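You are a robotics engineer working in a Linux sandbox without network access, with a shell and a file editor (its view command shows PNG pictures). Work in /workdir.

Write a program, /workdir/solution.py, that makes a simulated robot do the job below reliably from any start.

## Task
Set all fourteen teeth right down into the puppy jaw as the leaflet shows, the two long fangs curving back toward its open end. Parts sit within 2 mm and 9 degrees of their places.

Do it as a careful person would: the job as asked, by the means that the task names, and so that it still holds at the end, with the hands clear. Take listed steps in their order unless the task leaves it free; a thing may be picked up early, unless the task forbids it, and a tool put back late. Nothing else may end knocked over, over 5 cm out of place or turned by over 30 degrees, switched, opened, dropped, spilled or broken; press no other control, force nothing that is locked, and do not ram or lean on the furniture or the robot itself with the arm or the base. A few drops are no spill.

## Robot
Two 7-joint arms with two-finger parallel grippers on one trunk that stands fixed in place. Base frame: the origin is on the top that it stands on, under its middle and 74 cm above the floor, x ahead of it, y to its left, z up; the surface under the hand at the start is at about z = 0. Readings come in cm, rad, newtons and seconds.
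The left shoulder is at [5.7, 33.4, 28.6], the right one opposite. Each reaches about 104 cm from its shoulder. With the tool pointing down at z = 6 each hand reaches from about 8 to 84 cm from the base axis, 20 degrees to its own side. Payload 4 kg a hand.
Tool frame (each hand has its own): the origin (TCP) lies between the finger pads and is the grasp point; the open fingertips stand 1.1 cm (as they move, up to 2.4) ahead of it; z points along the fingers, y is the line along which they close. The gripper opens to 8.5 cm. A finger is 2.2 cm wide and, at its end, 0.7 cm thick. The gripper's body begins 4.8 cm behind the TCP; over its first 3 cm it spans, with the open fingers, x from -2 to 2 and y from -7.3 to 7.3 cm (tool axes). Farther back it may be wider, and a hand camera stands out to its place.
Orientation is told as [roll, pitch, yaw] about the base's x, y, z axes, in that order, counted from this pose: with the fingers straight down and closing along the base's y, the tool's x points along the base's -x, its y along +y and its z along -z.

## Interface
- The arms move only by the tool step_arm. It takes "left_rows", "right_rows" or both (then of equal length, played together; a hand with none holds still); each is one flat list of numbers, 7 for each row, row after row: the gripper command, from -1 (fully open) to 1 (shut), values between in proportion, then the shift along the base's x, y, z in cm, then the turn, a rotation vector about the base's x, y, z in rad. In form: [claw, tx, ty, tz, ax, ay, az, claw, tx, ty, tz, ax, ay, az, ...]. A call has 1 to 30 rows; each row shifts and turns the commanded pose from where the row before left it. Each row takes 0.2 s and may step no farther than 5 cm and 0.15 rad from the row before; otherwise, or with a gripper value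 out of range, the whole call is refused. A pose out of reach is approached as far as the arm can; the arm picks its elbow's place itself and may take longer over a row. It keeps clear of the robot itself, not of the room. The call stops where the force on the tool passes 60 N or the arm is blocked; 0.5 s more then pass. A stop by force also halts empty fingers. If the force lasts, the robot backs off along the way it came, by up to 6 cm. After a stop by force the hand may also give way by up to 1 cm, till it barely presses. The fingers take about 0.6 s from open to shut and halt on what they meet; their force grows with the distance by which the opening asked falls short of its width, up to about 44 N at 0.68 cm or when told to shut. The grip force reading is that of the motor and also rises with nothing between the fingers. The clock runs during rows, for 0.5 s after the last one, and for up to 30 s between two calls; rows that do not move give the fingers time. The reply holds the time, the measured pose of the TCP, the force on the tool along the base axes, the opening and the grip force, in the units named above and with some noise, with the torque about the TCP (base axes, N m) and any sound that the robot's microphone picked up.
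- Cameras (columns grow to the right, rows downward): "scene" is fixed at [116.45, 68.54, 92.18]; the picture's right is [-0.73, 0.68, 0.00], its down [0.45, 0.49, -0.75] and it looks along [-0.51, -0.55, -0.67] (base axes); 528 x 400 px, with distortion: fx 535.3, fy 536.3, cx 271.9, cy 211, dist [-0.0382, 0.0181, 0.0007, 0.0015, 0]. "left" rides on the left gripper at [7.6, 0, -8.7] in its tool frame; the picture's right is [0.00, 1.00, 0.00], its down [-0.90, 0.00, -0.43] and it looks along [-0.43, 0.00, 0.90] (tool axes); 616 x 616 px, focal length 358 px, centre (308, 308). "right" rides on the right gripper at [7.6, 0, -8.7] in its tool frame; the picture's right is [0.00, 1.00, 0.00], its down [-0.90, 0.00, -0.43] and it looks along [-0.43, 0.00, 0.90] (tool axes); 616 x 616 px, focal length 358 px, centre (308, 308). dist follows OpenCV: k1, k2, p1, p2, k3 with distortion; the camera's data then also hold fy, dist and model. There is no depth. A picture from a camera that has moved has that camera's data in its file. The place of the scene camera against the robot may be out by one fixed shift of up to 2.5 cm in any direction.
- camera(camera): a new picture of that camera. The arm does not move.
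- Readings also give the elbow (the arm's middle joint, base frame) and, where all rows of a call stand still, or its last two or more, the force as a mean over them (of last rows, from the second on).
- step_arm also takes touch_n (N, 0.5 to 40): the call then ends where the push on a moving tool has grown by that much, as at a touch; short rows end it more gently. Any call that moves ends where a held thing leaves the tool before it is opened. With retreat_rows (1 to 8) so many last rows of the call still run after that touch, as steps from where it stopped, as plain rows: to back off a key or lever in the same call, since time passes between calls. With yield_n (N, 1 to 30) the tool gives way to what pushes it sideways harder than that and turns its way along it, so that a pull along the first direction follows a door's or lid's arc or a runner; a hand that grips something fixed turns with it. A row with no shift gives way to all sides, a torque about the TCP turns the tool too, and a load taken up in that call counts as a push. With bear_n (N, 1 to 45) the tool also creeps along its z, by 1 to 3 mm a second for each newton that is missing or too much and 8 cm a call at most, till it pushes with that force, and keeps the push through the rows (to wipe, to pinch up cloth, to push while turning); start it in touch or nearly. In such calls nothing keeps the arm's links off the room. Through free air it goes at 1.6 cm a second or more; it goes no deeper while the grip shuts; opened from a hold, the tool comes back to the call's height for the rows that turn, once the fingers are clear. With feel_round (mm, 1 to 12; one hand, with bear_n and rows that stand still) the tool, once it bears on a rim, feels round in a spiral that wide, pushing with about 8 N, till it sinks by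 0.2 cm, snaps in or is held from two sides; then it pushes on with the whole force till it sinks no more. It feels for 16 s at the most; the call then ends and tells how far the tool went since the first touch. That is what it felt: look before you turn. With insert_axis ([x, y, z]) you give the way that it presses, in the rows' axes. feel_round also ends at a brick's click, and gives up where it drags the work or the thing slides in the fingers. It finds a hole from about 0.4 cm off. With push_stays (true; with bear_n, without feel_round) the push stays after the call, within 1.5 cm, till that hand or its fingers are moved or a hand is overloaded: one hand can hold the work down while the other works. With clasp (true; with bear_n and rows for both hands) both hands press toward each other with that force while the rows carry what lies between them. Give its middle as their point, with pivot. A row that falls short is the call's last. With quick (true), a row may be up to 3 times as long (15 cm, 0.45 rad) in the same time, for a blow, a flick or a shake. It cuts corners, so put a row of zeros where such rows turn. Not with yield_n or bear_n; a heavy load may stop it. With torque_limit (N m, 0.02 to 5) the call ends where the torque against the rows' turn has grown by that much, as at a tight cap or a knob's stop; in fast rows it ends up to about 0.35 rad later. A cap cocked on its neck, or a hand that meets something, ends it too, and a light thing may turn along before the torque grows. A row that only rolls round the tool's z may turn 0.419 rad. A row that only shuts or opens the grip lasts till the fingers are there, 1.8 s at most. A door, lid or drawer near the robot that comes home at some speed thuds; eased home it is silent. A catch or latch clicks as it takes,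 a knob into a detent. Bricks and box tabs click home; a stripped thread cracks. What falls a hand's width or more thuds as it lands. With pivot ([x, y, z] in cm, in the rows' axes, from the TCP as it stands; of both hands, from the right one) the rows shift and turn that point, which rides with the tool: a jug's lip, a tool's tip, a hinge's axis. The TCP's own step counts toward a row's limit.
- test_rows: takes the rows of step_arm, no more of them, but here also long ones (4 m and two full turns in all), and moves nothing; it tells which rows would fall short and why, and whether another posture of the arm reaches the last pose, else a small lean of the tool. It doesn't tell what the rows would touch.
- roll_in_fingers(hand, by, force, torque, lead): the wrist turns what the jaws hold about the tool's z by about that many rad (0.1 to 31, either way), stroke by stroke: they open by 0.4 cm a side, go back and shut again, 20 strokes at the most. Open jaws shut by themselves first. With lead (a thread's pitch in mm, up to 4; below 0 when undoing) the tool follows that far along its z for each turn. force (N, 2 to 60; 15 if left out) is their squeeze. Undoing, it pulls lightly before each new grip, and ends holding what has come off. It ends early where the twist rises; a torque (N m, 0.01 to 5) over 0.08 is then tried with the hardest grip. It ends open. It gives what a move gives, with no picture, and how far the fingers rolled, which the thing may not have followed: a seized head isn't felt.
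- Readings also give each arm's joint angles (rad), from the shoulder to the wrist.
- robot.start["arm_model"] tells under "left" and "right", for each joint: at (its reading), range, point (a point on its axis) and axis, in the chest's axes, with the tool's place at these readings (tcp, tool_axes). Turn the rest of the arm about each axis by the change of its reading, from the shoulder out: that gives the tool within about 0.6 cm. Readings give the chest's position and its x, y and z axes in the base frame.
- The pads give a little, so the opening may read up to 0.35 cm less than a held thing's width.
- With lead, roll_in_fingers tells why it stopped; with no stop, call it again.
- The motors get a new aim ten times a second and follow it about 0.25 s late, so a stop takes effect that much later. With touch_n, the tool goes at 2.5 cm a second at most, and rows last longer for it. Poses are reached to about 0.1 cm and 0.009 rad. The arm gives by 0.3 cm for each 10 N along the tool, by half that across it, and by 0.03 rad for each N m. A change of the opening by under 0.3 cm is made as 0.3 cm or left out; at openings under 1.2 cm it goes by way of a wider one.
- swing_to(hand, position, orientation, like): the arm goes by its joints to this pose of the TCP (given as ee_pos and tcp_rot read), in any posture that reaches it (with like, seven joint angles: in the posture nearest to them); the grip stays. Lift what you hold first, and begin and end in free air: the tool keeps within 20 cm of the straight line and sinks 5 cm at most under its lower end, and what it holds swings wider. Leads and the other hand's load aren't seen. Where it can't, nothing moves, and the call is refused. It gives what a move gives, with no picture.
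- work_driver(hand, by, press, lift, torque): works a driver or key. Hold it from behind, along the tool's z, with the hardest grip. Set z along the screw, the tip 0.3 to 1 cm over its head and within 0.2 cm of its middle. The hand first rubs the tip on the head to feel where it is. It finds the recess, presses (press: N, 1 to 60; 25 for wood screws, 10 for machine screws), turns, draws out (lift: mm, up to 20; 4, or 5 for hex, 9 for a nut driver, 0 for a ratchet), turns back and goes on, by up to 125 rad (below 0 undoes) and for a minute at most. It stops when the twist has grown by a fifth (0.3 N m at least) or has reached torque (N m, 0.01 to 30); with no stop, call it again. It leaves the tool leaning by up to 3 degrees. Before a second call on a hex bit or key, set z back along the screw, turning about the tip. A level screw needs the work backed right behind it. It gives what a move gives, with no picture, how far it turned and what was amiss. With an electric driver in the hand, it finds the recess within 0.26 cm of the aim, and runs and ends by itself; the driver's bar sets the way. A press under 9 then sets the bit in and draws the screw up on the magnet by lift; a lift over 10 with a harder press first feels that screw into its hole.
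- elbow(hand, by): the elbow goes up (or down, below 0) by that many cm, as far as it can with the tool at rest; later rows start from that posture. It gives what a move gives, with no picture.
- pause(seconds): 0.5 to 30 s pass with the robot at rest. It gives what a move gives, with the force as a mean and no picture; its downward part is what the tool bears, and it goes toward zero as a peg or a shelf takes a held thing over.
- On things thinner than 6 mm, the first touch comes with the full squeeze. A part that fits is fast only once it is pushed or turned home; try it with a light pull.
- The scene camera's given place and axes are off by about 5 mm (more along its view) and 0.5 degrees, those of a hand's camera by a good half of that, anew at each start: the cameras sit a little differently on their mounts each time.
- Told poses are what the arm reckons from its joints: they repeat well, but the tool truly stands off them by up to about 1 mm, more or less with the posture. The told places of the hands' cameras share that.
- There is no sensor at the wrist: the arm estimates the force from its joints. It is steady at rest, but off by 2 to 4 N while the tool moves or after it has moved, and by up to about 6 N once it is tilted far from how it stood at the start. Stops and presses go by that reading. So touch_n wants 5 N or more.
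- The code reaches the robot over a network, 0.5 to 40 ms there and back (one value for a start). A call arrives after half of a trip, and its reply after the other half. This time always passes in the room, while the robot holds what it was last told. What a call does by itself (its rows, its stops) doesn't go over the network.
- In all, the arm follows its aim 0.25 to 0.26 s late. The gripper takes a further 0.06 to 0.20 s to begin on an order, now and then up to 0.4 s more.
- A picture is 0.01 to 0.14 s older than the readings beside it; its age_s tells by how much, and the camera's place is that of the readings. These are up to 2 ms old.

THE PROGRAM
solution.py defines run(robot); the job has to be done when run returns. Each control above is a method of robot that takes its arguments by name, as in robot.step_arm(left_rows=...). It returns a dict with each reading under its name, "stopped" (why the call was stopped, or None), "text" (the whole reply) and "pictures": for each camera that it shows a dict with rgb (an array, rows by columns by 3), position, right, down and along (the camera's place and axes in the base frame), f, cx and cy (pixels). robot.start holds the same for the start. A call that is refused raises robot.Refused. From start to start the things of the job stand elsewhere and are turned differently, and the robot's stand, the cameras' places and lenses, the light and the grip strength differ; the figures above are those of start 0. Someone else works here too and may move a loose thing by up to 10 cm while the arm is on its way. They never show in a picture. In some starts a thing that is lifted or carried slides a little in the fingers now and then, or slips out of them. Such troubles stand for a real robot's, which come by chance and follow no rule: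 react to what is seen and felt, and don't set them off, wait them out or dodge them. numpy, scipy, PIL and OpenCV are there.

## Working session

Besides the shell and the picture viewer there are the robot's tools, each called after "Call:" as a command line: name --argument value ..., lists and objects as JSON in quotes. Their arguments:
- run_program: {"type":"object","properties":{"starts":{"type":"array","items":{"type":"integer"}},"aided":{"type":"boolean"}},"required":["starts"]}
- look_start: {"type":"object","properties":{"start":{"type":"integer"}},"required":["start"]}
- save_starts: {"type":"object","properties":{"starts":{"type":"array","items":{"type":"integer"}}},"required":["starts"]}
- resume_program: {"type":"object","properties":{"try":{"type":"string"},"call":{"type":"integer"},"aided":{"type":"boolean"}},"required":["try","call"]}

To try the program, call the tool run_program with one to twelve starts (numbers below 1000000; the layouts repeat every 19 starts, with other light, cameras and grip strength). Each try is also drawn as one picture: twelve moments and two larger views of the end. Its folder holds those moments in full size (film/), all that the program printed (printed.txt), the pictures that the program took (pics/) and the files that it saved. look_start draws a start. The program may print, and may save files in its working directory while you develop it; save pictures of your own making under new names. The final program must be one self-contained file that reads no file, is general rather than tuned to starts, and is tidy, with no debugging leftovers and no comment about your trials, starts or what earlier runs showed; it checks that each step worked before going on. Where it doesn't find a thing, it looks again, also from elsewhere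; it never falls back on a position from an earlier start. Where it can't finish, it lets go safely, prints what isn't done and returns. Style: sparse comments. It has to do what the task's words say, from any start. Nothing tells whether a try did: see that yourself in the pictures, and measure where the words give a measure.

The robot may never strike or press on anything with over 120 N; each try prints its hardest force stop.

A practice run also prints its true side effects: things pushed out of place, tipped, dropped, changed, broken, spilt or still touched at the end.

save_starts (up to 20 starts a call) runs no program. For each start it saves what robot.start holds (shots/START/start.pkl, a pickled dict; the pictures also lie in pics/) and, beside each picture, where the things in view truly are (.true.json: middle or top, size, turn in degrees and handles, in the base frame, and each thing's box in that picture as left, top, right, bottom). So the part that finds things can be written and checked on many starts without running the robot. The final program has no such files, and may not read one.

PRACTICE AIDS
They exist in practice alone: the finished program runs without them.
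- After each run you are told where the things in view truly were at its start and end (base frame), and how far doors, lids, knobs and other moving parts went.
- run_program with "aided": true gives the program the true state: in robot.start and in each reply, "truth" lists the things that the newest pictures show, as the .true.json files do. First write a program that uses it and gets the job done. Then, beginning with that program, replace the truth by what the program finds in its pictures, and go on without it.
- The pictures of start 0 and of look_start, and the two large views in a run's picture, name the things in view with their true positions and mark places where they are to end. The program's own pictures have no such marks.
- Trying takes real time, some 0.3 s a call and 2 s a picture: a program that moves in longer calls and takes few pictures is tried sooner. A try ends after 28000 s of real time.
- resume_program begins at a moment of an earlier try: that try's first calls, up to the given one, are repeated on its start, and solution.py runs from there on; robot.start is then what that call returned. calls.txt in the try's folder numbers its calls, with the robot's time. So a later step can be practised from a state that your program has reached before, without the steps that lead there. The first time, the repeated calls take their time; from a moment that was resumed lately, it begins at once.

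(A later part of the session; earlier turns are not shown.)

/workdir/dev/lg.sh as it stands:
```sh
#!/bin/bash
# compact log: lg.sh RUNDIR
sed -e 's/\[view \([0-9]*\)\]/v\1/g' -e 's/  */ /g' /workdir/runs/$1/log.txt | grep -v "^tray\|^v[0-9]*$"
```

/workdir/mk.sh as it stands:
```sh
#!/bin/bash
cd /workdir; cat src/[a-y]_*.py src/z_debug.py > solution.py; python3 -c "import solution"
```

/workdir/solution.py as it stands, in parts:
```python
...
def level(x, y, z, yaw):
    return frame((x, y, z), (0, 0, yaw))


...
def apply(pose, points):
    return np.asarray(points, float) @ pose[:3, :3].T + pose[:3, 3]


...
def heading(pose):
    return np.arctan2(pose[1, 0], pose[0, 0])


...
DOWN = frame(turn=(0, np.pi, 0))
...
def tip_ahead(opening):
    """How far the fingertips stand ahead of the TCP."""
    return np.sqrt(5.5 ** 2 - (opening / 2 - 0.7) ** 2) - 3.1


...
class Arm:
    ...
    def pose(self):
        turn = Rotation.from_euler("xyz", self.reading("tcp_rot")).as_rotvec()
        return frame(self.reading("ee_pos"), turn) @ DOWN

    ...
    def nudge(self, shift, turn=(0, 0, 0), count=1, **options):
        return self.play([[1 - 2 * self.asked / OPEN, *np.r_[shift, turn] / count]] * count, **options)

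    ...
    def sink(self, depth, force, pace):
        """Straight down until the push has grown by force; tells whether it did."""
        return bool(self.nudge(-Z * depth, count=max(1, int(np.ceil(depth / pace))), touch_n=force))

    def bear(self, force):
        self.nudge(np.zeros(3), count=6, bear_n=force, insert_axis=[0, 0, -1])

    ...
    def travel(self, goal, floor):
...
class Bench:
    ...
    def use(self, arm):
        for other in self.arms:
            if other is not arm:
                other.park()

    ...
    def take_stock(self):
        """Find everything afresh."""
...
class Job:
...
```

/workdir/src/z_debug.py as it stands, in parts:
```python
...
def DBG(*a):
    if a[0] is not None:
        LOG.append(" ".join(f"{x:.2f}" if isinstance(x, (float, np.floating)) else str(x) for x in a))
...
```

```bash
                            self.examine(kind, point)
            if not self.missing:
                return


E
cat > src/e_plan.py <<'E'
# ---------------------------------------------------------------- planning

SPARE = 1.6    # opening beyond a tooth's width when the fingers go round it
LET_GO = 0.7   # and when they let go of it in the jaw
SPOTS = [(i * x, j * y) for x, y in ((3, 3.75), (3, 8), (6.2, 3.75)) for i in (-1, 1) for j in (-1, 1)]


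@dataclass(eq=False)
class Grasp:
    pose: np.ndarray   # the tool in the tooth's frame
    width: float
    cost: float


@dataclass(eq=False)
class Plan:
    arm: Arm
    tooth: Tooth
    grasp: Grasp
    goal: np.ndarray        # the tooth's pose, in the jaw's frame if it goes into a socket
    socket: Socket = None


def hand_turn(axis, side, degrees):
    return level(0, 0, 0, side + (1 - axis) * np.pi / 2) @ DOWN @ frame(turn=Y * np.radians(degrees))


def upright_grasps(tooth):
    """By the crown's foot, with the fingers clear of the gum."""
    kind = tooth.kind
    width = kind.width(kind.close_along)
    offsets = (0, 0.45, -0.45) if kind is INCISOR else (0,)
    for side, degrees, offset in product((0, np.pi), (0, 7, -7, 14, -14, 20, -20, 26, -26, 32, -32, 38, -38), offsets):
        tool = hand_turn(kind.close_along, side, degrees)
        corners = apply(tool, [(offset - 0.95, 0, 0), (offset + 0.95, 0, 0)])
        tool = shifted(tool, Z * (kind.depth + 0.28 - corners[:, 2].min()))
        yield Grasp(tool @ frame((offset, 0, -tip_ahead(width))), width, abs(degrees) / 3 + abs(offset))


def slanting_grasps(tooth):
    """By the crown of a lying tooth, at a slant that lets it be stood up."""
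    kind = tooth.kind
    axis = np.argmin(abs(tooth.pose[2, :2]))
    width = kind.width(axis)
    for side, degrees, (ahead, aside) in product((0, np.pi), (45, -45, 38, -38, 52, -52),
                                                 product((0.7, 0.5, 0.3), (0, 0.35, -0.35, 0.7, -0.7))):
        tool = shifted(hand_turn(axis, side, degrees), Z * (kind.depth + 0.6))
        yield Grasp(tool @ frame((aside, 0, ahead - tip_ahead(width))), width,
                    abs(abs(degrees) - 45) / 10 + 2 / min(ahead, 1.1 - abs(aside)))


def rough_grasps(tooth):
    """From above, across the tooth or end to end, however it lies."""
    kind = tooth.kind
    axis = tooth.pose[:3, 2]
    for quarter, degrees, along, ahead in product(range(4), (0, 15, -15, 30, -30), (0.6, 0, 1.2, -0.6), (0.6, 0.4, 0.2)):
        tool = level(0, 0, 0, np.arctan2(axis[1], axis[0]) + quarter * np.pi / 2) @ DOWN @ frame(turn=Y * np.radians(degrees))
        middle = tooth.middle if quarter % 2 else apply(tooth.pose, (0, 0, kind.depth + along))
        sides = (tooth.points - middle) @ tool[:3, 1]
        width = 2 * abs(sides).max()
        if width < OPEN - 0.7:
            tool = shifted(tool, middle) @ frame((0, 0, ahead - tip_ahead(width)))
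            yield Grasp(inverse(tooth.pose) @ tool, width,
                        3 * (quarter % 2) + abs(degrees) / 10 + abs(along - 0.6) + 1 / ahead)


class Planner:
    """Chooses a tooth's way: into a socket, or first to a tray, to stand there or to lie better."""

    def __init__(self, bench):
        self.bench = bench

    def is_clear(self, tool, width, spare, teeth, least):
        wider = min(spare, OPEN - width) / 2
        hand = apply(tool, hand_points(width, wider))
        if (hand[:, 2] - self.bench.ground(hand)).min() < 0.05:
            return False
        points = np.vstack([t.points for t in teeth if gap(t.pose, tool) < 25] + [np.zeros((0, 3))])
        boxes = hand_boxes(width, wider)
        return all(clearance(shifted(tool, Z * up), boxes, points) > least for up in (0, 0.8, 2, 4))

    def strain(self, arm, tool):
        """What speaks against a pose; infinite if it is out of reach, or if the wrist would be low over the unknown."""
        if not arm.reaches(tool) or not arm.reaches(shifted(tool, 8 * Z)) or tool[2, 2] > -0.5:
            return np.inf
        wrist = arm.wrist(tool) + arm.shoulder
        if wrist[2] < 30 and self.bench.outside(wrist) > 8:
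            return np.inf
        return arm.strain(tool) + max(self.bench.outside(apply(tool, CAMERA_AT)) - 5, 0) / 4

    def open_sockets(self, kind):
        """Incisors go in side by side, so that each has a free side for the fingers."""
        sockets = [socket for socket in self.bench.empty if socket.kind is kind]
        done = [socket for socket in self.bench.filled if socket.kind is kind]
        if kind is INCISOR and done:
            return [s for s in sockets if any(abs(s.x - d.x) < 2 for d in done)]
        return sockets

    def in_base(self, plan):
        return self.bench.jaw @ plan.goal if plan.socket else plan.goal

    def sockets(self, tooth):
        return [(socket.seat @ flip, socket) for socket in self.open_sockets(tooth.kind) for flip in tooth.kind.flips]

    def places(self, tooth, turn):
        """Poses between a tray's holes, for the tooth turned so and then about the vertical."""
        turn = frame(turn=turn_between(np.eye(4), turn))
        turn = shifted(turn, -apply(turn, (0, 0, tooth.kind.top / 2)))
        others = np.vstack([t.points for t in self.bench.loose if t is not tooth] + [np.full(3, 99.0)])
        for tray, (x, y), yaw in product(self.bench.trays, SPOTS, np.arange(12) * np.pi / 6):
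            pose = tray @ level(x, y, 0, yaw) @ turn
            points = apply(pose, tooth.kind.points)
            if beyond(tray, TRAY, points).max() < -1.5 and cdist(points[::5, :2], others[::5, :2]).min() > 1.2:
                yield shifted(pose, Z * (TRAY_TOP - points[:, 2].min())), None

    def plans(self, teeth, stage, arms):
        """Plans for these teeth, the best first; stage counts the stops on the way to the socket."""
        bench, options = self.bench, []
        for tooth in teeth:
            others = [t for t in bench.loose + bench.seated if t is not tooth]
            grasps = (rough_grasps if stage == 2 else upright_grasps if tooth.upright else slanting_grasps)(tooth)
            takes = [(grasp.cost + self.strain(arm, tooth.pose @ grasp.pose) + arm.parked, arm, grasp)
                     for grasp in grasps for arm in arms if stage or tooth.upright]
            takes = (take for take in sorted(takes, key=lambda take: take[0]) if take[0] < np.inf
                     and self.is_clear(tooth.pose @ take[2].pose, take[2].width, SPARE, others, 0.2))
            takes = list(islice(takes, 6 if stage else 80))
            if not takes:
                continue
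            goals = list(self.places(tooth, tooth.pose if stage == 2 else np.eye(4))) if stage else self.sockets(tooth)
            for (cost, arm, grasp), goal in product(takes, goals):
                plan = Plan(arm, tooth, grasp, *goal)
                take, put = tooth.pose @ grasp.pose, self.in_base(plan) @ grasp.pose
                cost += self.strain(arm, put) + gap(take, put) / 20 + 0.7 * abs(arm.wind(take) - arm.wind(put))
                options += [(cost, plan, others)] * int(cost < np.inf)
        for _, plan, others in sorted(options, key=lambda option: option[0]):
            put = self.in_base(plan) @ plan.grasp.pose
            if self.is_clear(put, plan.grasp.width, LET_GO if plan.socket else SPARE, others, 0.12):
                yield plan

    def leads_on(self, plan, stage, arms):
        """Whether the tooth can go on from where the plan leaves it."""
        if stage == 0:
            return True
        kept = self.bench.loose
        moved = Tooth(plan.tooth.kind, plan.goal, False)
        self.bench.loose = [moved if tooth is plan.tooth else tooth for tooth in kept]
        onward = next(self.plans([moved], stage - 1, arms), None)
        self.bench.loose = kept
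        return onward is not None

    def choose(self, teeth, stages):
        arms = [arm for arm in self.bench.arms if arm.calibrated]
        for stage in stages:
            tested = 0
            for plan in islice(self.plans(teeth, stage, arms), 300):
                if not self.leads_on(plan, stage, arms):
                    continue
                take, put = plan.tooth.pose @ plan.grasp.pose, self.in_base(plan) @ plan.grasp.pose
                self.bench.use(plan.arm)
                way = plan.arm.route(shifted(take, 8 * Z), self.bench.floor)
                if plan.arm.can_follow(way + [take, shifted(take, 8 * Z), shifted(put, 6 * Z), put]):
                    return plan
                tested += 1
                if tested > 25:
                    break
        return None


E
cat > src/f_job.py <<'E'
# ---------------------------------------------------------------- the job

PROBES = ((0, 0), (0, 0), (0.14, 0), (-0.14, 0), (0, 0.14), (0, -0.14), (0.28, 0), (-0.28, 0))


class Job:
    def __init__(self, robot):
        self.bench = Bench(robot)
        self.planner = Planner(self.bench)

    def raised(self, tool, tooth):
        """The tool's pose, straight up to where the tooth in it is free."""
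        return shifted(tool, Z * max(self.bench.floor - tooth.points[:, 2].min(), 2))

    def pick(self, plan):
        bench, arm, tooth, grasp = self.bench, plan.arm, plan.tooth, plan.grasp
        arm.asked = min(grasp.width + SPARE, OPEN)
        arm.travel(self.raised(tooth.pose @ grasp.pose, tooth), bench.floor)
        view = arm.look()
        tooth = fit_tooth([view], slid_to_fit(view, tooth, 8), STANDING_PLAY)
        share = agreement(view, tooth, covered_by(view, [t for t in bench.loose + bench.seated if t is not plan.tooth]))
        DBG("  tooth", tooth.pose[:3, 3], tooth.pose[:3, 3] - plan.tooth.pose[:3, 3], np.degrees(heading(tooth.pose)), share)
        if share is None:
            tooth = plan.tooth
        elif share < (0.72 if tooth.sunk else 0.45):
            raise Trouble(f"the {tooth.kind.name} is not where it was")
        pose = level(*tooth.pose[:3, 3], heading(tooth.pose)) if tooth.sunk else tooth.pose
        drop = tooth.points[:, 2].max() - apply(pose @ grasp.pose, HAND)[:, 2].min() + 0.5
        above = shifted(pose @ grasp.pose, Z * drop)
        arm.move(above, pace=1.0, touch_n=10)
        arm.settle(above)
        if arm.sink(drop, 8, pace=0.5) and arm.pose[2, 3] > above[2, 3] - drop + 0.6:
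            raise Trouble("the fingers met something")
        held = inverse(arm.pose) @ pose
        arm.grip(0)
        DBG("  grip", arm.opening, grasp.width, arm.reading("wrist_force"))
        if arm.opening < 0.6 or plan.socket and abs(arm.opening - grasp.width) > 0.2:
            arm.grip(min(grasp.width + SPARE, OPEN))
            raise Trouble(f"the {tooth.kind.name} is not in the fingers")
        bench.loose.remove(plan.tooth)
        arm.load = Tooth(tooth.kind, held, False)
        arm.nudge(Z * 2.0, count=3)

    def check_hold(self, arm):
        if arm.opening < 0.6:
            raise Trouble(f"the {arm.load.kind.name} slipped out")

    def see_load(self, arm, knocked=False):
        """Look how the tooth sits in the fingers now."""
        self.check_hold(arm)
        view = arm.look()
        tooth = find_held(view, Tooth(arm.load.kind, view.tool @ arm.load.pose, False), knocked)
        now = inverse(view.tool) @ tooth.pose
        DBG("  held", arm.opening, (now - arm.load.pose)[:3, 3], turn_between(arm.load.pose, now) * 57.3, agreement(view, tooth))
        TRUTH(tooth)
        arm.load.pose = now
        return view, tooth

    def let_go(self, arm, spare):
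        arm.grip(min(arm.opening + spare, OPEN))
        arm.load = None
        arm.nudge(Z * 4.0, count=4)

    def hover(self, plan):
        """Over the socket, drawn back and outward so that root and rim show side by side."""
        goal = self.planner.in_base(plan)
        tool = self.raised(goal @ plan.grasp.pose, Tooth(plan.tooth.kind, goal))
        outward = np.sign(tool[:3, 1] @ (goal - self.bench.jaw)[:3, 3])
        return shifted(tool, (2.2 * outward * tool[:3, 1] - 1.2 * tool[:3, 0]) * (1, 1, 0))

    def aim(self, plan, knocked):
        """Measure the held tooth and the socket in one picture; gives the tool's pose with the tooth seated."""
        bench, arm = self.bench, plan.arm
        for _ in range(3):
            arm.travel(self.hover(plan), bench.floor - 0.3)
            view, tooth = self.see_load(arm, knocked)
            if bench.measure_jaw(view, [tooth]):
                return self.planner.in_base(plan) @ inverse(arm.load.pose)
            bench.find_jaw(arm)
        raise Trouble("the jaw could not be measured")

    def insert(self, plan):
        bench, arm, depth = self.bench, plan.arm, plan.socket.kind.depth
        for attempt, probe in enumerate(PROBES):
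            put = self.aim(plan, attempt > 0)
            if not self.planner.is_clear(put, plan.grasp.width, 0, bench.seated, -0.05):
                raise Trouble("the fingers have no room at the socket")
            mouth = shifted(put, Z * (depth + 0.4) + (put[:3, :2] @ probe) * (1, 1, 0) + MISS())
            arm.move(at_height(mouth, arm.pose[2, 3]))
            arm.move(mouth, pace=1.0, touch_n=8)
            arm.settle(mouth)
            if not arm.sink(1.2, 6, pace=0.12):
                arm.sink(depth - 0.6, 6, pace=0.3)
            arm.bear(5)
            self.check_hold(arm)
            short = arm.pose[2, 3] - put[2, 3]
            DBG("  in", arm.pose[:3, 3] - put[:3, 3], arm.reading("wrist_force"), arm.opening)
            if -0.7 < short < depth - 0.8:
                self.let_go(arm, LET_GO)
                return
            if depth - 0.1 < short < depth + 0.8:   # on the rim: that tells how low the root hangs
                arm.load.pose = shifted(arm.load.pose, arm.pose[2, :3] * (depth - short))
            arm.nudge(Z * (depth + 1 - min(short, depth)), count=3)
        raise Trouble(f"the {plan.socket.kind.name} does not go into its socket")

    def set_down(self, arm, goal, stand):
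        """Put the held tooth on a flat place, gently."""
        bench, kind = self.bench, arm.load.kind
        arm.travel(self.raised(goal @ inverse(arm.load.pose), Tooth(kind, goal)), bench.floor)
        if stand:
            self.see_load(arm)
            self.see_load(arm, knocked=True)
        above = shifted(goal @ inverse(arm.load.pose), 0.9 * Z)
        arm.move(above, pace=1.0, touch_n=8)
        arm.settle(above)
        arm.sink(1.3, 5, pace=0.1)
        self.check_hold(arm)
        DBG("  down", arm.pose[:3, 3] - above[:3, 3], arm.reading("wrist_force"))
        self.let_go(arm, SPARE)
        bench.examine(kind, apply(goal, (0, 0, kind.depth / 2)))

    def sits_right(self, views, socket):
        bench = self.bench
        seated = dict(zip(bench.filled, bench.seated))
        tooth = seated.pop(socket)
        fit = fit_tooth(views, tooth, (0.02, 0.02, 0.5, 0.01, 0.01, 0.01))
        shares = [share for view in views if (share := agreement(view, fit, covered_by(view, seated.values())))]
        DBG("  seated", fit.pose[:3, 3] - tooth.pose[:3, 3], np.mean(shares or [0]))
        return np.mean(shares or [0]) > 0.7 and fit.pose[2, 3] - tooth.pose[2, 3] < 0.25

    def check_seat(self, arm, socket):
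        """A tooth that does not sit right counts as loose again."""
        bench = self.bench
        arm.travel(at_height(arm.pose, 13.5), 0)
        view = arm.look()
        if bench.measure_jaw(view) and self.sits_right([view], socket):
            return
        bench.find_jaw(arm)
        mouth = apply(bench.jaw, socket.mouth)
        views = bench.look_round(arm, mouth + Z, 19, (-1.7, 0, 1.7))
        if not views or not self.sits_right(views, socket):
            del bench.filled[socket]
            bench.examine(socket.kind, mouth)

    def step(self, kind):
        """Bring one tooth a stage further; those that have fallen come first."""
        bench = self.bench
        fallen = [tooth for tooth in bench.loose if not tooth.upright]
        teeth = [tooth for tooth in bench.loose if tooth.kind is kind and tooth.upright]
        plan = self.planner.choose(fallen, (1, 2)) or self.planner.choose(teeth, (0, 1))
        if plan is None:
            raise Trouble(f"no {kind.name} within reach")
        DBG(plan.tooth.kind.name, plan.arm.name, plan.socket and plan.socket.x, split(plan.tooth.pose @ plan.grasp.pose), split(self.planner.in_base(plan) @ plan.grasp.pose), plan.arm.readings["t"])
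        self.pick(plan)
        DROP(self, plan)
        if plan.socket:
            self.insert(plan)
            bench.filled[plan.socket] = inverse(plan.socket.seat) @ plan.goal
            self.check_seat(plan.arm, plan.socket)
        else:
            self.set_down(plan.arm, plan.goal, stand=plan.goal[2, 2] > 0.9)

    def free_hands(self):
        """Stand a held tooth on a tray, and lift the hands."""
        bench = self.bench
        for arm in bench.arms:
            if not arm.parked:
                arm.nudge(Z * np.clip(15 - arm.pose[2, 3], 0, 12), count=5)
            if arm.load and arm.opening > 0.6:
                tooth = Tooth(arm.load.kind, arm.pose @ arm.load.pose, False)
                places = [goal for goal, _ in self.planner.places(tooth, np.eye(4) if tooth.upright else tooth.pose)]
                for goal in sorted(places, key=lambda goal: self.planner.strain(arm, goal @ inverse(arm.load.pose))):
                    if self.planner.is_clear(goal @ inverse(arm.load.pose), arm.opening, SPARE, bench.loose, 0.2):
                        self.set_down(arm, goal, tooth.upright)
                        break
            elif arm.load:
                arm.load = None
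                bench.search([arm.pose[:3, 3]])
            if not arm.load:
                arm.asked = OPEN

    def work(self):
        bench = self.bench
        unsure = True
        for kind in KINDS:
            setbacks = 0
            for _ in range(40):
                if setbacks > 6 or not self.planner.open_sockets(kind):
                    break
                try:
                    if unsure:
                        self.free_hands()
                        bench.take_stock()
                    unsure = False
                    self.step(kind)
                except Trouble as trouble:
                    DBG("TROUBLE", trouble)
                    unsure = True
                    setbacks += 1

    def finish(self):
        try:
            self.free_hands()
            self.bench.use(None)
        except Trouble as trouble:
            print(f"Could not clear the hands: {trouble}.")
        for socket in self.bench.empty:
            print(f"Not done: the {socket.kind.name} at ({socket.x}, {socket.y}) cm of the jaw.")


def run(robot):
    job = Job(robot)
    job.work()
    job.finish()
E
rm src/d_job.py; sed -i 's/^from itertools import product/from itertools import islice, product/; s/^from scipy.spatial.transform/from scipy.spatial.distance import cdist\nfrom scipy.spatial.transform/' src/a_shapes.py
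python3 - <<'E'
s=open('/workdir/src/z_debug.py').read()
s=s.replace("_run = run\n",'''DROPS = 0
def DROP(job, plan):
    LAST["picks"] = LAST.get("picks", 0) + bool(plan.socket)
    rng = LAST.setdefault("rng", np.random.default_rng(int(abs(job.bench.jaw[0, 3]) * 1e4)))
    if plan.socket and rng.random() < DROPS:
        arm = plan.arm
        a, b = at_height(arm.pose, 13), job.hover(plan)
        t = rng.uniform(0, 1.1)
        arm.move(a)
        mid = join(arm.state(a) + (arm.state(b) - arm.state(a)) * t)
        rows = arm.rows([mid])
        rows[-2:] = [[0.3] + r[1:] for r in rows[-2:]]
        arm.play(rows + [[0.3, 0, 0, 0, 0, 0, 0]] * 3); arm.grip(0)
        DBG("DROPPED", plan.tooth.kind.name, arm.pose[:3, 3])
        raise Trouble("dropped for a test")
_run = run
''',1)
open('/workdir/src/z_debug.py','w').write(s)
E
./mk.sh; python3 -m pyflakes solution.py 2>/dev/null | head; python3 -c "
from solution import *
print([(round(k.width(0),2),round(k.width(1),2)) for k in KINDS])"
```

```text
[(1.69, 3.86), (1.47, 2.85), (1.33, 2.05), (1.34, 1.2), (1.83, 2.15)]
```

```bash
cd /workdir; sed -i 's/^DROPS = 0$/DROPS = 0.3/' src/z_debug.py; ./mk.sh; cat >> solution.py <<'E'

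_work = Job.work
def work(self):
    b = self.bench; b.take_stock(); arm = b.arms[0]; arm.asked = 0; b.use(arm)
    for name, base, pts in (("jaw", b.jaw, [(0, 1.8), (0, 6), (0, -3), (2, 1.8), (0, 11.3), (9.2, -9.5), (0, -7.2)]), ("tray", b.trays[0], [(3, 3.75), (3, 10), (8.2, 3.75)])):
        for x, y in pts:
            goal = level(*apply(base, (x, y, 0))[:2], 9, heading(b.jaw) + np.pi / 2) @ DOWN
            arm.travel(goal, 9); arm.sink(7, 6, 0.3); arm.bear(5)
            DBG("probe", name, x, y, arm.pose[2, 3] - tip_ahead(0)); arm.nudge(Z * 7, count=3)
    _work(self)
Job.work = work
E
```

```text
(no output)
```

Call:
run_program --starts '[0]' --aided true

```text
start 0: the program ran to its end; ended at 1640 s after 919 calls; force stops 0; side effects: none; picture: runs/012_start0/film.png
truly, at the start (base frame, cm): puppy jaw middle [48.8, 6.3, 2.2], turned 85.0 degrees; incisor tooth middle [46.1, -24.8, 2.6], turned 92.0 degrees; incisor tooth middle [38.1, -13.1, 2.6], turned 92.0 degrees; incisor tooth middle [53.3, -18.5, 2.6], turned 92.0 degrees; canine tooth middle [38.2, -19.1, 4.1], turned 92.0 degrees; small cheek tooth middle [53.6, -24.5, 2.6], turned 92.0 degrees; medium cheek tooth middle [45.6, -12.8, 2.8], turned 92.0 degrees; large cheek tooth middle [45.8, -18.8, 2.9], turned 92.0 degrees; incisor tooth middle [56.7, 25.3, 2.6], turned 93.0 degrees; incisor tooth middle [48.8, 30.8, 2.6], turned 93.0 degrees; incisor tooth middle [41.0, 36.4, 2.6], turned 93.0 degrees; canine tooth middle [55.8, 37.3, 4.1], turned 93.0 degrees; small cheek tooth middle [41.7, 24.4, 2.6], turned 93.0 degrees; medium cheek tooth middle [56.3, 31.3, 2.8], turned 93.0 degrees; large cheek tooth middle [48.4, 36.8, 2.9], turned 93.0 degrees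; puppy jaw parts tray middle [45.8, -18.8, 0.8], turned 92.0 degrees
truly, at the end (base frame, cm): puppy jaw middle [48.8, 6.3, 2.2], turned 85.0 degrees; incisor tooth middle [46.1, -24.8, 2.6], turned 92.0 degrees; incisor tooth middle [58.8, 6.1, 4.7], turned 85.0 degrees; incisor tooth middle [53.3, -18.5, 2.6], turned 92.0 degrees; canine tooth middle [38.2, -19.1, 4.1], turned 92.0 degrees; small cheek tooth middle [50.4, 0.6, 4.7], turned 85.0 degrees; medium cheek tooth middle [38.1, -6.7, 0.8], turned -61.0 degrees; large cheek tooth middle [41.3, 0.1, 5.0], turned 86.0 degrees; incisor tooth middle [58.2, 9.3, 4.7], turned 85.0 degrees; incisor tooth middle [58.7, 7.7, 4.7], turned 85.0 degrees; incisor tooth middle [57.7, 14.0, 2.1], turned 96.0 degrees; canine tooth middle [55.8, 37.3, 4.1], turned 93.0 degrees; small cheek tooth middle [51.3, 11.5, 4.7], turned 85.0 degrees; medium cheek tooth middle [56.9, 17.8, 0.8], turned 28.0 degrees; large cheek tooth middle [42.6, 13.6, 5.0], turned 85.0 degrees; puppy jaw parts tray middle [45.8, -18.8, 0.8], turned 92.0 degrees
Could not clear the hands: the right arm did not get there: out of reach.
Not done: the medium cheek tooth at (-6.1, 1.9) cm of the jaw.
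Not done: the medium cheek tooth at (6.1, 1.9) cm of the jaw.
Not done: the incisor at (-3.9, -9.2) cm of the jaw.
Not done: the incisor at (-2.34, -9.75) cm of the jaw.
Not done: the incisor at (-0.78, -10.0) cm of the jaw.
Not done: the fang at (-5.6, -6.7) cm of the jaw.
Not done: the fang at (5.6, -6.7) cm of the jaw.
```

```bash
cd /workdir; dev/lg.sh 012_start0 | cut -c1-200 | head -70
```

```text
calibrate left [14, 14, 14, 14] (array([-0.28, -0.07, 0.22]), array([ 0.06, -0.08, -0.03]), array([48.76, 6.34, 4.4 ]), 85.1255323873511)
calibrate right [14, 14, 13, 14] (array([-0.02, -0.19, 0.19]), array([ 0.59, -0.23, -0.12]), array([48.84, 6.39, 4.4 ]), 85.28478464227004)
probe jaw 0 1.80 2.80
probe jaw 0 6 2.76
probe jaw 0 -3 2.65
probe jaw 2 1.80 2.63
probe jaw 0 11.30 1.73
probe jaw 9.20 -9.50 1.39
probe jaw 0 -7.20 4.38
probe tray 3 3.75 1.59
probe tray 3 10 1.57
probe tray 8.20 3.75 1.58
v16 jaw 14 of 14 + 0 [48.78 6.35 4.42] 85.15
large cheek tooth right -6.80 [ 45.98 -18.74 4.93 -0. 0. -3.09] [41.43 0.15 7.09 0. -0. 3.06] 204.70
v21 tooth [ 45.99 -18.7 0.66] [0.01 0.04 0.01] 92.61 1.00
 grip 1.68 1.69 [-0.7 1.8 0.8]
v22 held 1.68 [-0.01 -0.04 -0.04] [-0.06 0.64 0.21] 0.85
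 truth-est [-0.18 -0.1 -0. ] jaw 3 of 3 + 0 [48.77 6.46 4.39] 85.36
 in [-0.03 0.03 0.04] [-0.9 0.9 4. ] 1.68
v23 jaw 5 of 4 + 1 [48.79 6.5 4.43] 85.35
 seated [-0. 0.01 -0. ] 0.87
large cheek tooth left 6.80 [48.46 36.91 4.99 -0. 0. -3.07] [42.56 13.82 7.1 -0. -0. 3.06] 239.80
v24 tooth [48.44 36.88 0.72] [-0. -0.02 0.01] 93.75 1.00
 grip 1.68 1.69 [0.2 0.3 0.5]
v25 held 1.68 [-0.02 0.01 0.06] [ 0.08 -0.4 -0.19] 0.75
 truth-est [ 0.06 -0.05 0.06] jaw 3 of 3 + 0 [48.77 6.38 4.4 ] 85.15
 in [ 0.01 -0.03 -0.02] [ 0.4 -0.7 5.6] 1.68
v26 jaw 4 of 3 + 2 [48.76 6.36 4.39] 85.14
 seated [-0. -0.02 -0.02] 0.88
medium cheek tooth left 6.10 [56.31 31.39 5. -0. -0. -3.07] [47.38 12.6 7.07 -0. 0. 3.06] 269.80
v27 tooth [56.32 31.35 0.73] [ 0.01 -0.03 0.01] 94.17 0.93
 grip 1.47 1.47 [1.7 0.3 0.2]
DROPPED medium cheek tooth [49.7 20.56 13.08]
TROUBLE dropped for a test
v28 suspect medium cheek tooth [55.54 17.11 0.6 ]
v31 suspect medium cheek tooth [55.29 17.17 0.6 ]
v33 jaw 14 of 12 + 2 [48.76 6.34 4.41] 85.16
v38 suspect medium cheek tooth [55.85 17.21 0.6 ]
v41 suspect medium cheek tooth [55.55 16.86 0.6 ]
v43 suspect medium cheek tooth [55.71 17.61 0.6 ]
v44 suspect medium cheek tooth [55.9 17.39 0.6 ]
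medium cheek tooth right -6.10 [ 45.71 -12.75 4.94 -0. -0. -3.09] [46.35 0.42 7.09 0. -0. 3.06] 435.40
v50 tooth [ 45.75 -12.69 0.67] [0.03 0.07 0.01] 92.59 1.00
 grip 1.47 1.47 [-0.4 2.6 0.8]
!! None | heard: thud
DROPPED medium cheek tooth [45.17 -4.34 12.96]
TROUBLE dropped for a test
v51 suspect medium cheek tooth [37.67 -5.65 0.6 ]
v54 suspect medium cheek tooth [56.1 17.7 0.6]
v58 jaw 14 of 12 + 2 [48.77 6.36 4.41] 85.13
v63 suspect medium cheek tooth [55.8 17.21 0.6 ]
v65 suspect medium cheek tooth [37.64 -6.11 0.6 ]
v68 suspect medium cheek tooth [55.54 16.85 0.6 ]
v69 suspect medium cheek tooth [37.44 -5.51 0.6 ]
v70 suspect medium cheek tooth [55.62 17.57 0.6 ] suspect medium cheek tooth [37.4 -5.43 0.6 ]
v71 suspect medium cheek tooth [55.92 17.37 0.6 ]
v72 suspect medium cheek tooth [37.21 -5.07 0.6 ]
TROUBLE no medium cheek tooth within reach
v78 jaw 14 of 12 + 2 [48.76 6.34 4.42] 85.14
v83 suspect medium cheek tooth [55.82 17.2 0.6 ]
v85 suspect medium cheek tooth [37.66 -6.14 0.6 ]
v88 suspect medium cheek tooth [55.56 16.85 0.6 ]
v89 suspect medium cheek tooth [37.4 -5.52 0.6 ]
v90 suspect medium cheek tooth [55.59 17.53 0.6 ] suspect medium cheek tooth [37.36 -5.45 0.6 ]
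v91 suspect medium cheek tooth [55.92 17.41 0.6 ]
v92 suspect medium cheek tooth [37.21 -5.05 0.6 ]
TROUBLE no medium cheek tooth within reach
v98 jaw 14 of 12 + 2 [48.76 6.36 4.42] 85.13
v103 suspect medium cheek tooth [55.81 17.23 0.6 ]
v105 suspect medium cheek tooth [37.62 -6.12 0.6 ]
```

```bash
cd /workdir && wc -l src/*.py && cat mk.sh && cat src/a_shapes.py
```

```text
  248 src/a_shapes.py
  556 src/b_vision.py
  196 src/c_arm.py
  221 src/d_bench.py
  168 src/e_plan.py
  214 src/f_job.py
   72 src/z_debug.py
 1675 total
#!/bin/bash
cd /workdir; cat src/[a-y]_*.py src/z_debug.py > solution.py; python3 -c "import solution"
"""Set the fourteen teeth into the puppy jaw, in the order of the leaflet.

Lengths are in cm, poses are 4 x 4 matrices in the base frame.
"""
from dataclasses import dataclass
from functools import cached_property
from itertools import islice, product

import cv2
import numpy as np
from scipy.optimize import least_squares
from scipy.spatial.distance import cdist
from scipy.spatial.transform import Rotation

# ---------------------------------------------------------------- geometry

X, Y, Z = np.eye(3)


def frame(at=(0, 0, 0), turn=(0, 0, 0)):
    pose = np.eye(4)
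    pose[:3, :3] = cv2.Rodrigues(np.array(turn, float))[0]
    pose[:3, 3] = at
    return pose


def level(x, y, z, yaw):
    return frame((x, y, z), (0, 0, yaw))


def inverse(pose):
    result = np.eye(4)
    result[:3, :3] = pose[:3, :3].T
    result[:3, 3] = -pose[:3, 3] @ pose[:3, :3]
    return result


def apply(pose, points):
    return np.asarray(points, float) @ pose[:3, :3].T + pose[:3, 3]


def shifted(pose, by):
    return frame(by) @ pose


def turn_between(a, b):
    return Rotation.from_matrix(b[:3, :3] @ a[:3, :3].T).as_rotvec()


def heading(pose):
    return np.arctan2(pose[1, 0], pose[0, 0])


def wrap(angle):
    return (angle + np.pi) % (2 * np.pi) - np.pi


def norm(v):
    return float(np.linalg.norm(v))


def gap(a, b):
    """Level distance between two poses."""
    return norm(a[:2, 3] - b[:2, 3])


def ramp(value, low, high):
    return np.clip((value - low) / (high - low), 0, 1)


# ---------------------------------------------------------------- the parts
# A tooth's origin is the tip of its root, z up, y toward the jaw's open end.


def section(z, half_x, half_y, power=2.0, y=0.0):
    angle = np.arange(24) * np.pi / 12
    c, s = np.cos(angle), np.sin(angle)
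    return np.c_[half_x * np.sign(c) * abs(c) ** (2 / power),
                 y + half_y * np.sign(s) * abs(s) ** (2 / power), np.full(24, z)]


def rectangle(z, half_x, half_y):
    return np.array([[i * half_x, j * half_y, z] for i, j in ((1, 1), (-1, 1), (-1, -1), (1, -1))])


def cheek_crown(half_x, half_y, top, cusp_x, cusp_y, cusps):
    body = [section(z, half_x - less, half_y - less * 1.05, 3.6)
            for z, less in ((1.6, 0.064), (2.02, 0), (2.45, 0.017), (2.81, 0.145))]
    return [np.vstack(body)] + [
        np.vstack([section(2.81 + (top - 2.81) * t, cusp_x * s, cusp_y * s, y=y)
                   for t, s in ((0, 1), (0.5, 0.66), (1, 0.08))]) for y in cusps]


def incisor_crown():
    return [np.vstack([section(*s, 3.4) for s in (
        (1.6, 0.632, 0.575), (2.16, 0.695, 0.625), (2.93, 0.71, 0.51), (3.8, 0.57, 0.125))])]


def fang_crown():
    rings = [section(z, half_x, half_y, 2.8, y) for z, y, half_x, half_y in (
        (2.02, 0, 0.925, 1.1), (3.0, 0, 0.94, 1.06), (3.96, 0, 0.87, 0.98),
        (4.93, 0.21, 0.68, 0.735), (5.89, 0.54, 0.45, 0.53), (6.84, 1.26, 0.05, 0.1))]
    return [np.vstack(pair) for pair in zip(rings, rings[1:])]


@dataclass(eq=False)
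class Kind:
    name: str
    root: tuple        # half width, half length, height
    crown: list        # convex pieces
    colour: tuple      # of the root: hue and its spread in degrees, least saturation
    close_along: int   # the axis that the fingers close along at the jaw
    two_way: bool      # the same after half a turn

    @cached_property
    def parts(self):
        a, b, height = self.root
        root = np.vstack([rectangle(0, a - 0.14, b - 0.14), rectangle(0.22, a, b), rectangle(height, a, b)])
        return [root] + self.crown

    @cached_property
    def points(self):
        return np.vstack(self.parts)

    @cached_property
    def top(self):
        return self.points[:, 2].max()

    @property
    def depth(self):
        return self.root[2]

    @property
    def flips(self):
        return [level(0, 0, 0, yaw) for yaw in ((0, np.pi) if self.two_way else (0,))]

    def width(self, axis):
        """What the fingers read on the crown's foot."""
        return np.ptp(self.points[self.points[:, 2] < self.depth + 1.3, axis]) - 0.05


LARGE = Kind("large cheek tooth", (0.6, 1.6, 1.6),
             cheek_crown(0.87, 1.955, 4.42, 0.685, 0.776, (-0.85, 0.85)), (282, 34, 0.2), 0, True)
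MEDIUM = Kind("medium cheek tooth", (0.5, 1.12, 1.6),
              cheek_crown(0.76, 1.452, 4.12, 0.628, 0.72, (0,)), (120, 40, 0.22), 0, True)
SMALL = Kind("small cheek tooth", (0.45, 0.755, 1.6),
             cheek_crown(0.69, 1.05, 3.7, 0.553, 0.783, (0,)), (42, 22, 0.52), 0, True)
INCISOR = Kind("incisor", (0.495, 0.4, 1.6), incisor_crown(), (225, 32, 0.33), 1, True)
FANG = Kind("fang", (0.66, 0.8, 2.02), fang_crown(), (7, 11, 0.53), 0, False)
KINDS = (LARGE, MEDIUM, SMALL, INCISOR, FANG)

GUM_TOP = 4.4
RIM = 0.18
PLATE = (10.0, 12.5)
PLATE_TOP = 1.0
TONGUE_HEIGHT = 1.5
TRAY = (10.0, 12.0)
TRAY_TOP = 1.8
TRAY_FLOOR = 0.7


@dataclass(eq=False)
class Socket:
    kind: Kind
    x: float
    y: float

    @property
    def mouth(self):
        return np.array([self.x, self.y, 0.0])

    @property
    def seat(self):
        return frame((self.x, self.y, -self.kind.depth))


# The jaw's origin is in the plane of the gum's top, y toward its open end.
SOCKETS = [Socket(kind, side * x, y) for kind, x, y in (
    (LARGE, 6.8, 6.8), (MEDIUM, 6.1, 1.9), (SMALL, 5.5, -2.1), (INCISOR, 3.9, -9.2),
    (INCISOR, 2.34, -9.75), (INCISOR, 0.78, -10.0), (FANG, 5.6, -6.7)) for side in (-1, 1)]
HALF_GUM = np.array([(2.5, -11.1), (5.65, -10.2), (7.4, -6.85), (7.0, -2.5), (8.75, 9.3), (8.2, 10.2),
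                     (6.3, 10.2), (5.65, 9.4), (4.1, -2.3), (3.85, -6.85), (2.0, -8.35)])
GUM = np.vstack([HALF_GUM, HALF_GUM[::-1] * (-1, 1)])


@dataclass(eq=False)
class Tooth:
    kind: Kind
    pose: np.ndarray
    sunk: bool = True   # its root stands in a hole

    @property
    def points(self):
        return apply(self.pose, self.kind.points)

    @property
    def middle(self):
        return apply(self.pose, (0, 0, self.kind.top / 2))

    @property
    def upright(self):
        return self.pose[2, 2] > 0.9


def beyond(pose, half, points):
    """How far the points lie outside a level rectangle."""
    return (abs(apply(inverse(pose), points)[..., :2]) - half).max(-1)


# ---------------------------------------------------------------- the hand

DOWN = frame(turn=(0, np.pi, 0))
OPEN = 8.5


def tip_ahead(opening):
    """How far the fingertips stand ahead of the TCP."""
    return np.sqrt(5.5 ** 2 - (opening / 2 - 0.7) ** 2) - 3.1


def hand_boxes(opening, wider=0.0):
    """Camera, wrist, palm, fingers and knuckles in the tool frame, as (low corner, high corner)."""
    tip, inner = tip_ahead(opening), opening / 2
    boxes = [((2, -2.6, -14), (10.3, 2.6, -7.0)), ((-4.5, -5, -35), (4.5, 5, -9)),
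             ((-2.2, -7.3, -12), (2.2, 7.3, -4.8))]
    for half, near, far, back, front in ((1.1, 0, 0.7, 4.8, 0), (0.8, 0.7, 1.6, 4.8, 0.7),
                                         (1.9, 0.1, 3.2, 8.0, 4.2)):
        near, far = inner + near, inner + far + wider
        boxes += [((-half, near, tip - back), (half, far, tip - front)),
                  ((-half, -far, tip - back), (half, -near, tip - front))]
    return np.array(boxes)


def hand_points(opening, wider=0.0):
    """Points along the edges of the hand."""
    shares = [s for s in product(np.linspace(0, 1, 6), repeat=3) if sum(v in (0, 1) for v in s) >= 2]
    return np.vstack([low + (high - low) * shares for low, high in hand_boxes(opening, wider)])


def clearance(tool, boxes, points):
    """The least distance from the hand to the points."""
    if not len(points):
        return np.inf
    local = apply(inverse(tool), points)[:, None]
    outside = np.maximum(boxes[:, 0] - local, local - boxes[:, 1])
    return float((np.linalg.norm(np.maximum(outside, 0), axis=-1) + np.minimum(outside.max(-1), 0)).min())
```

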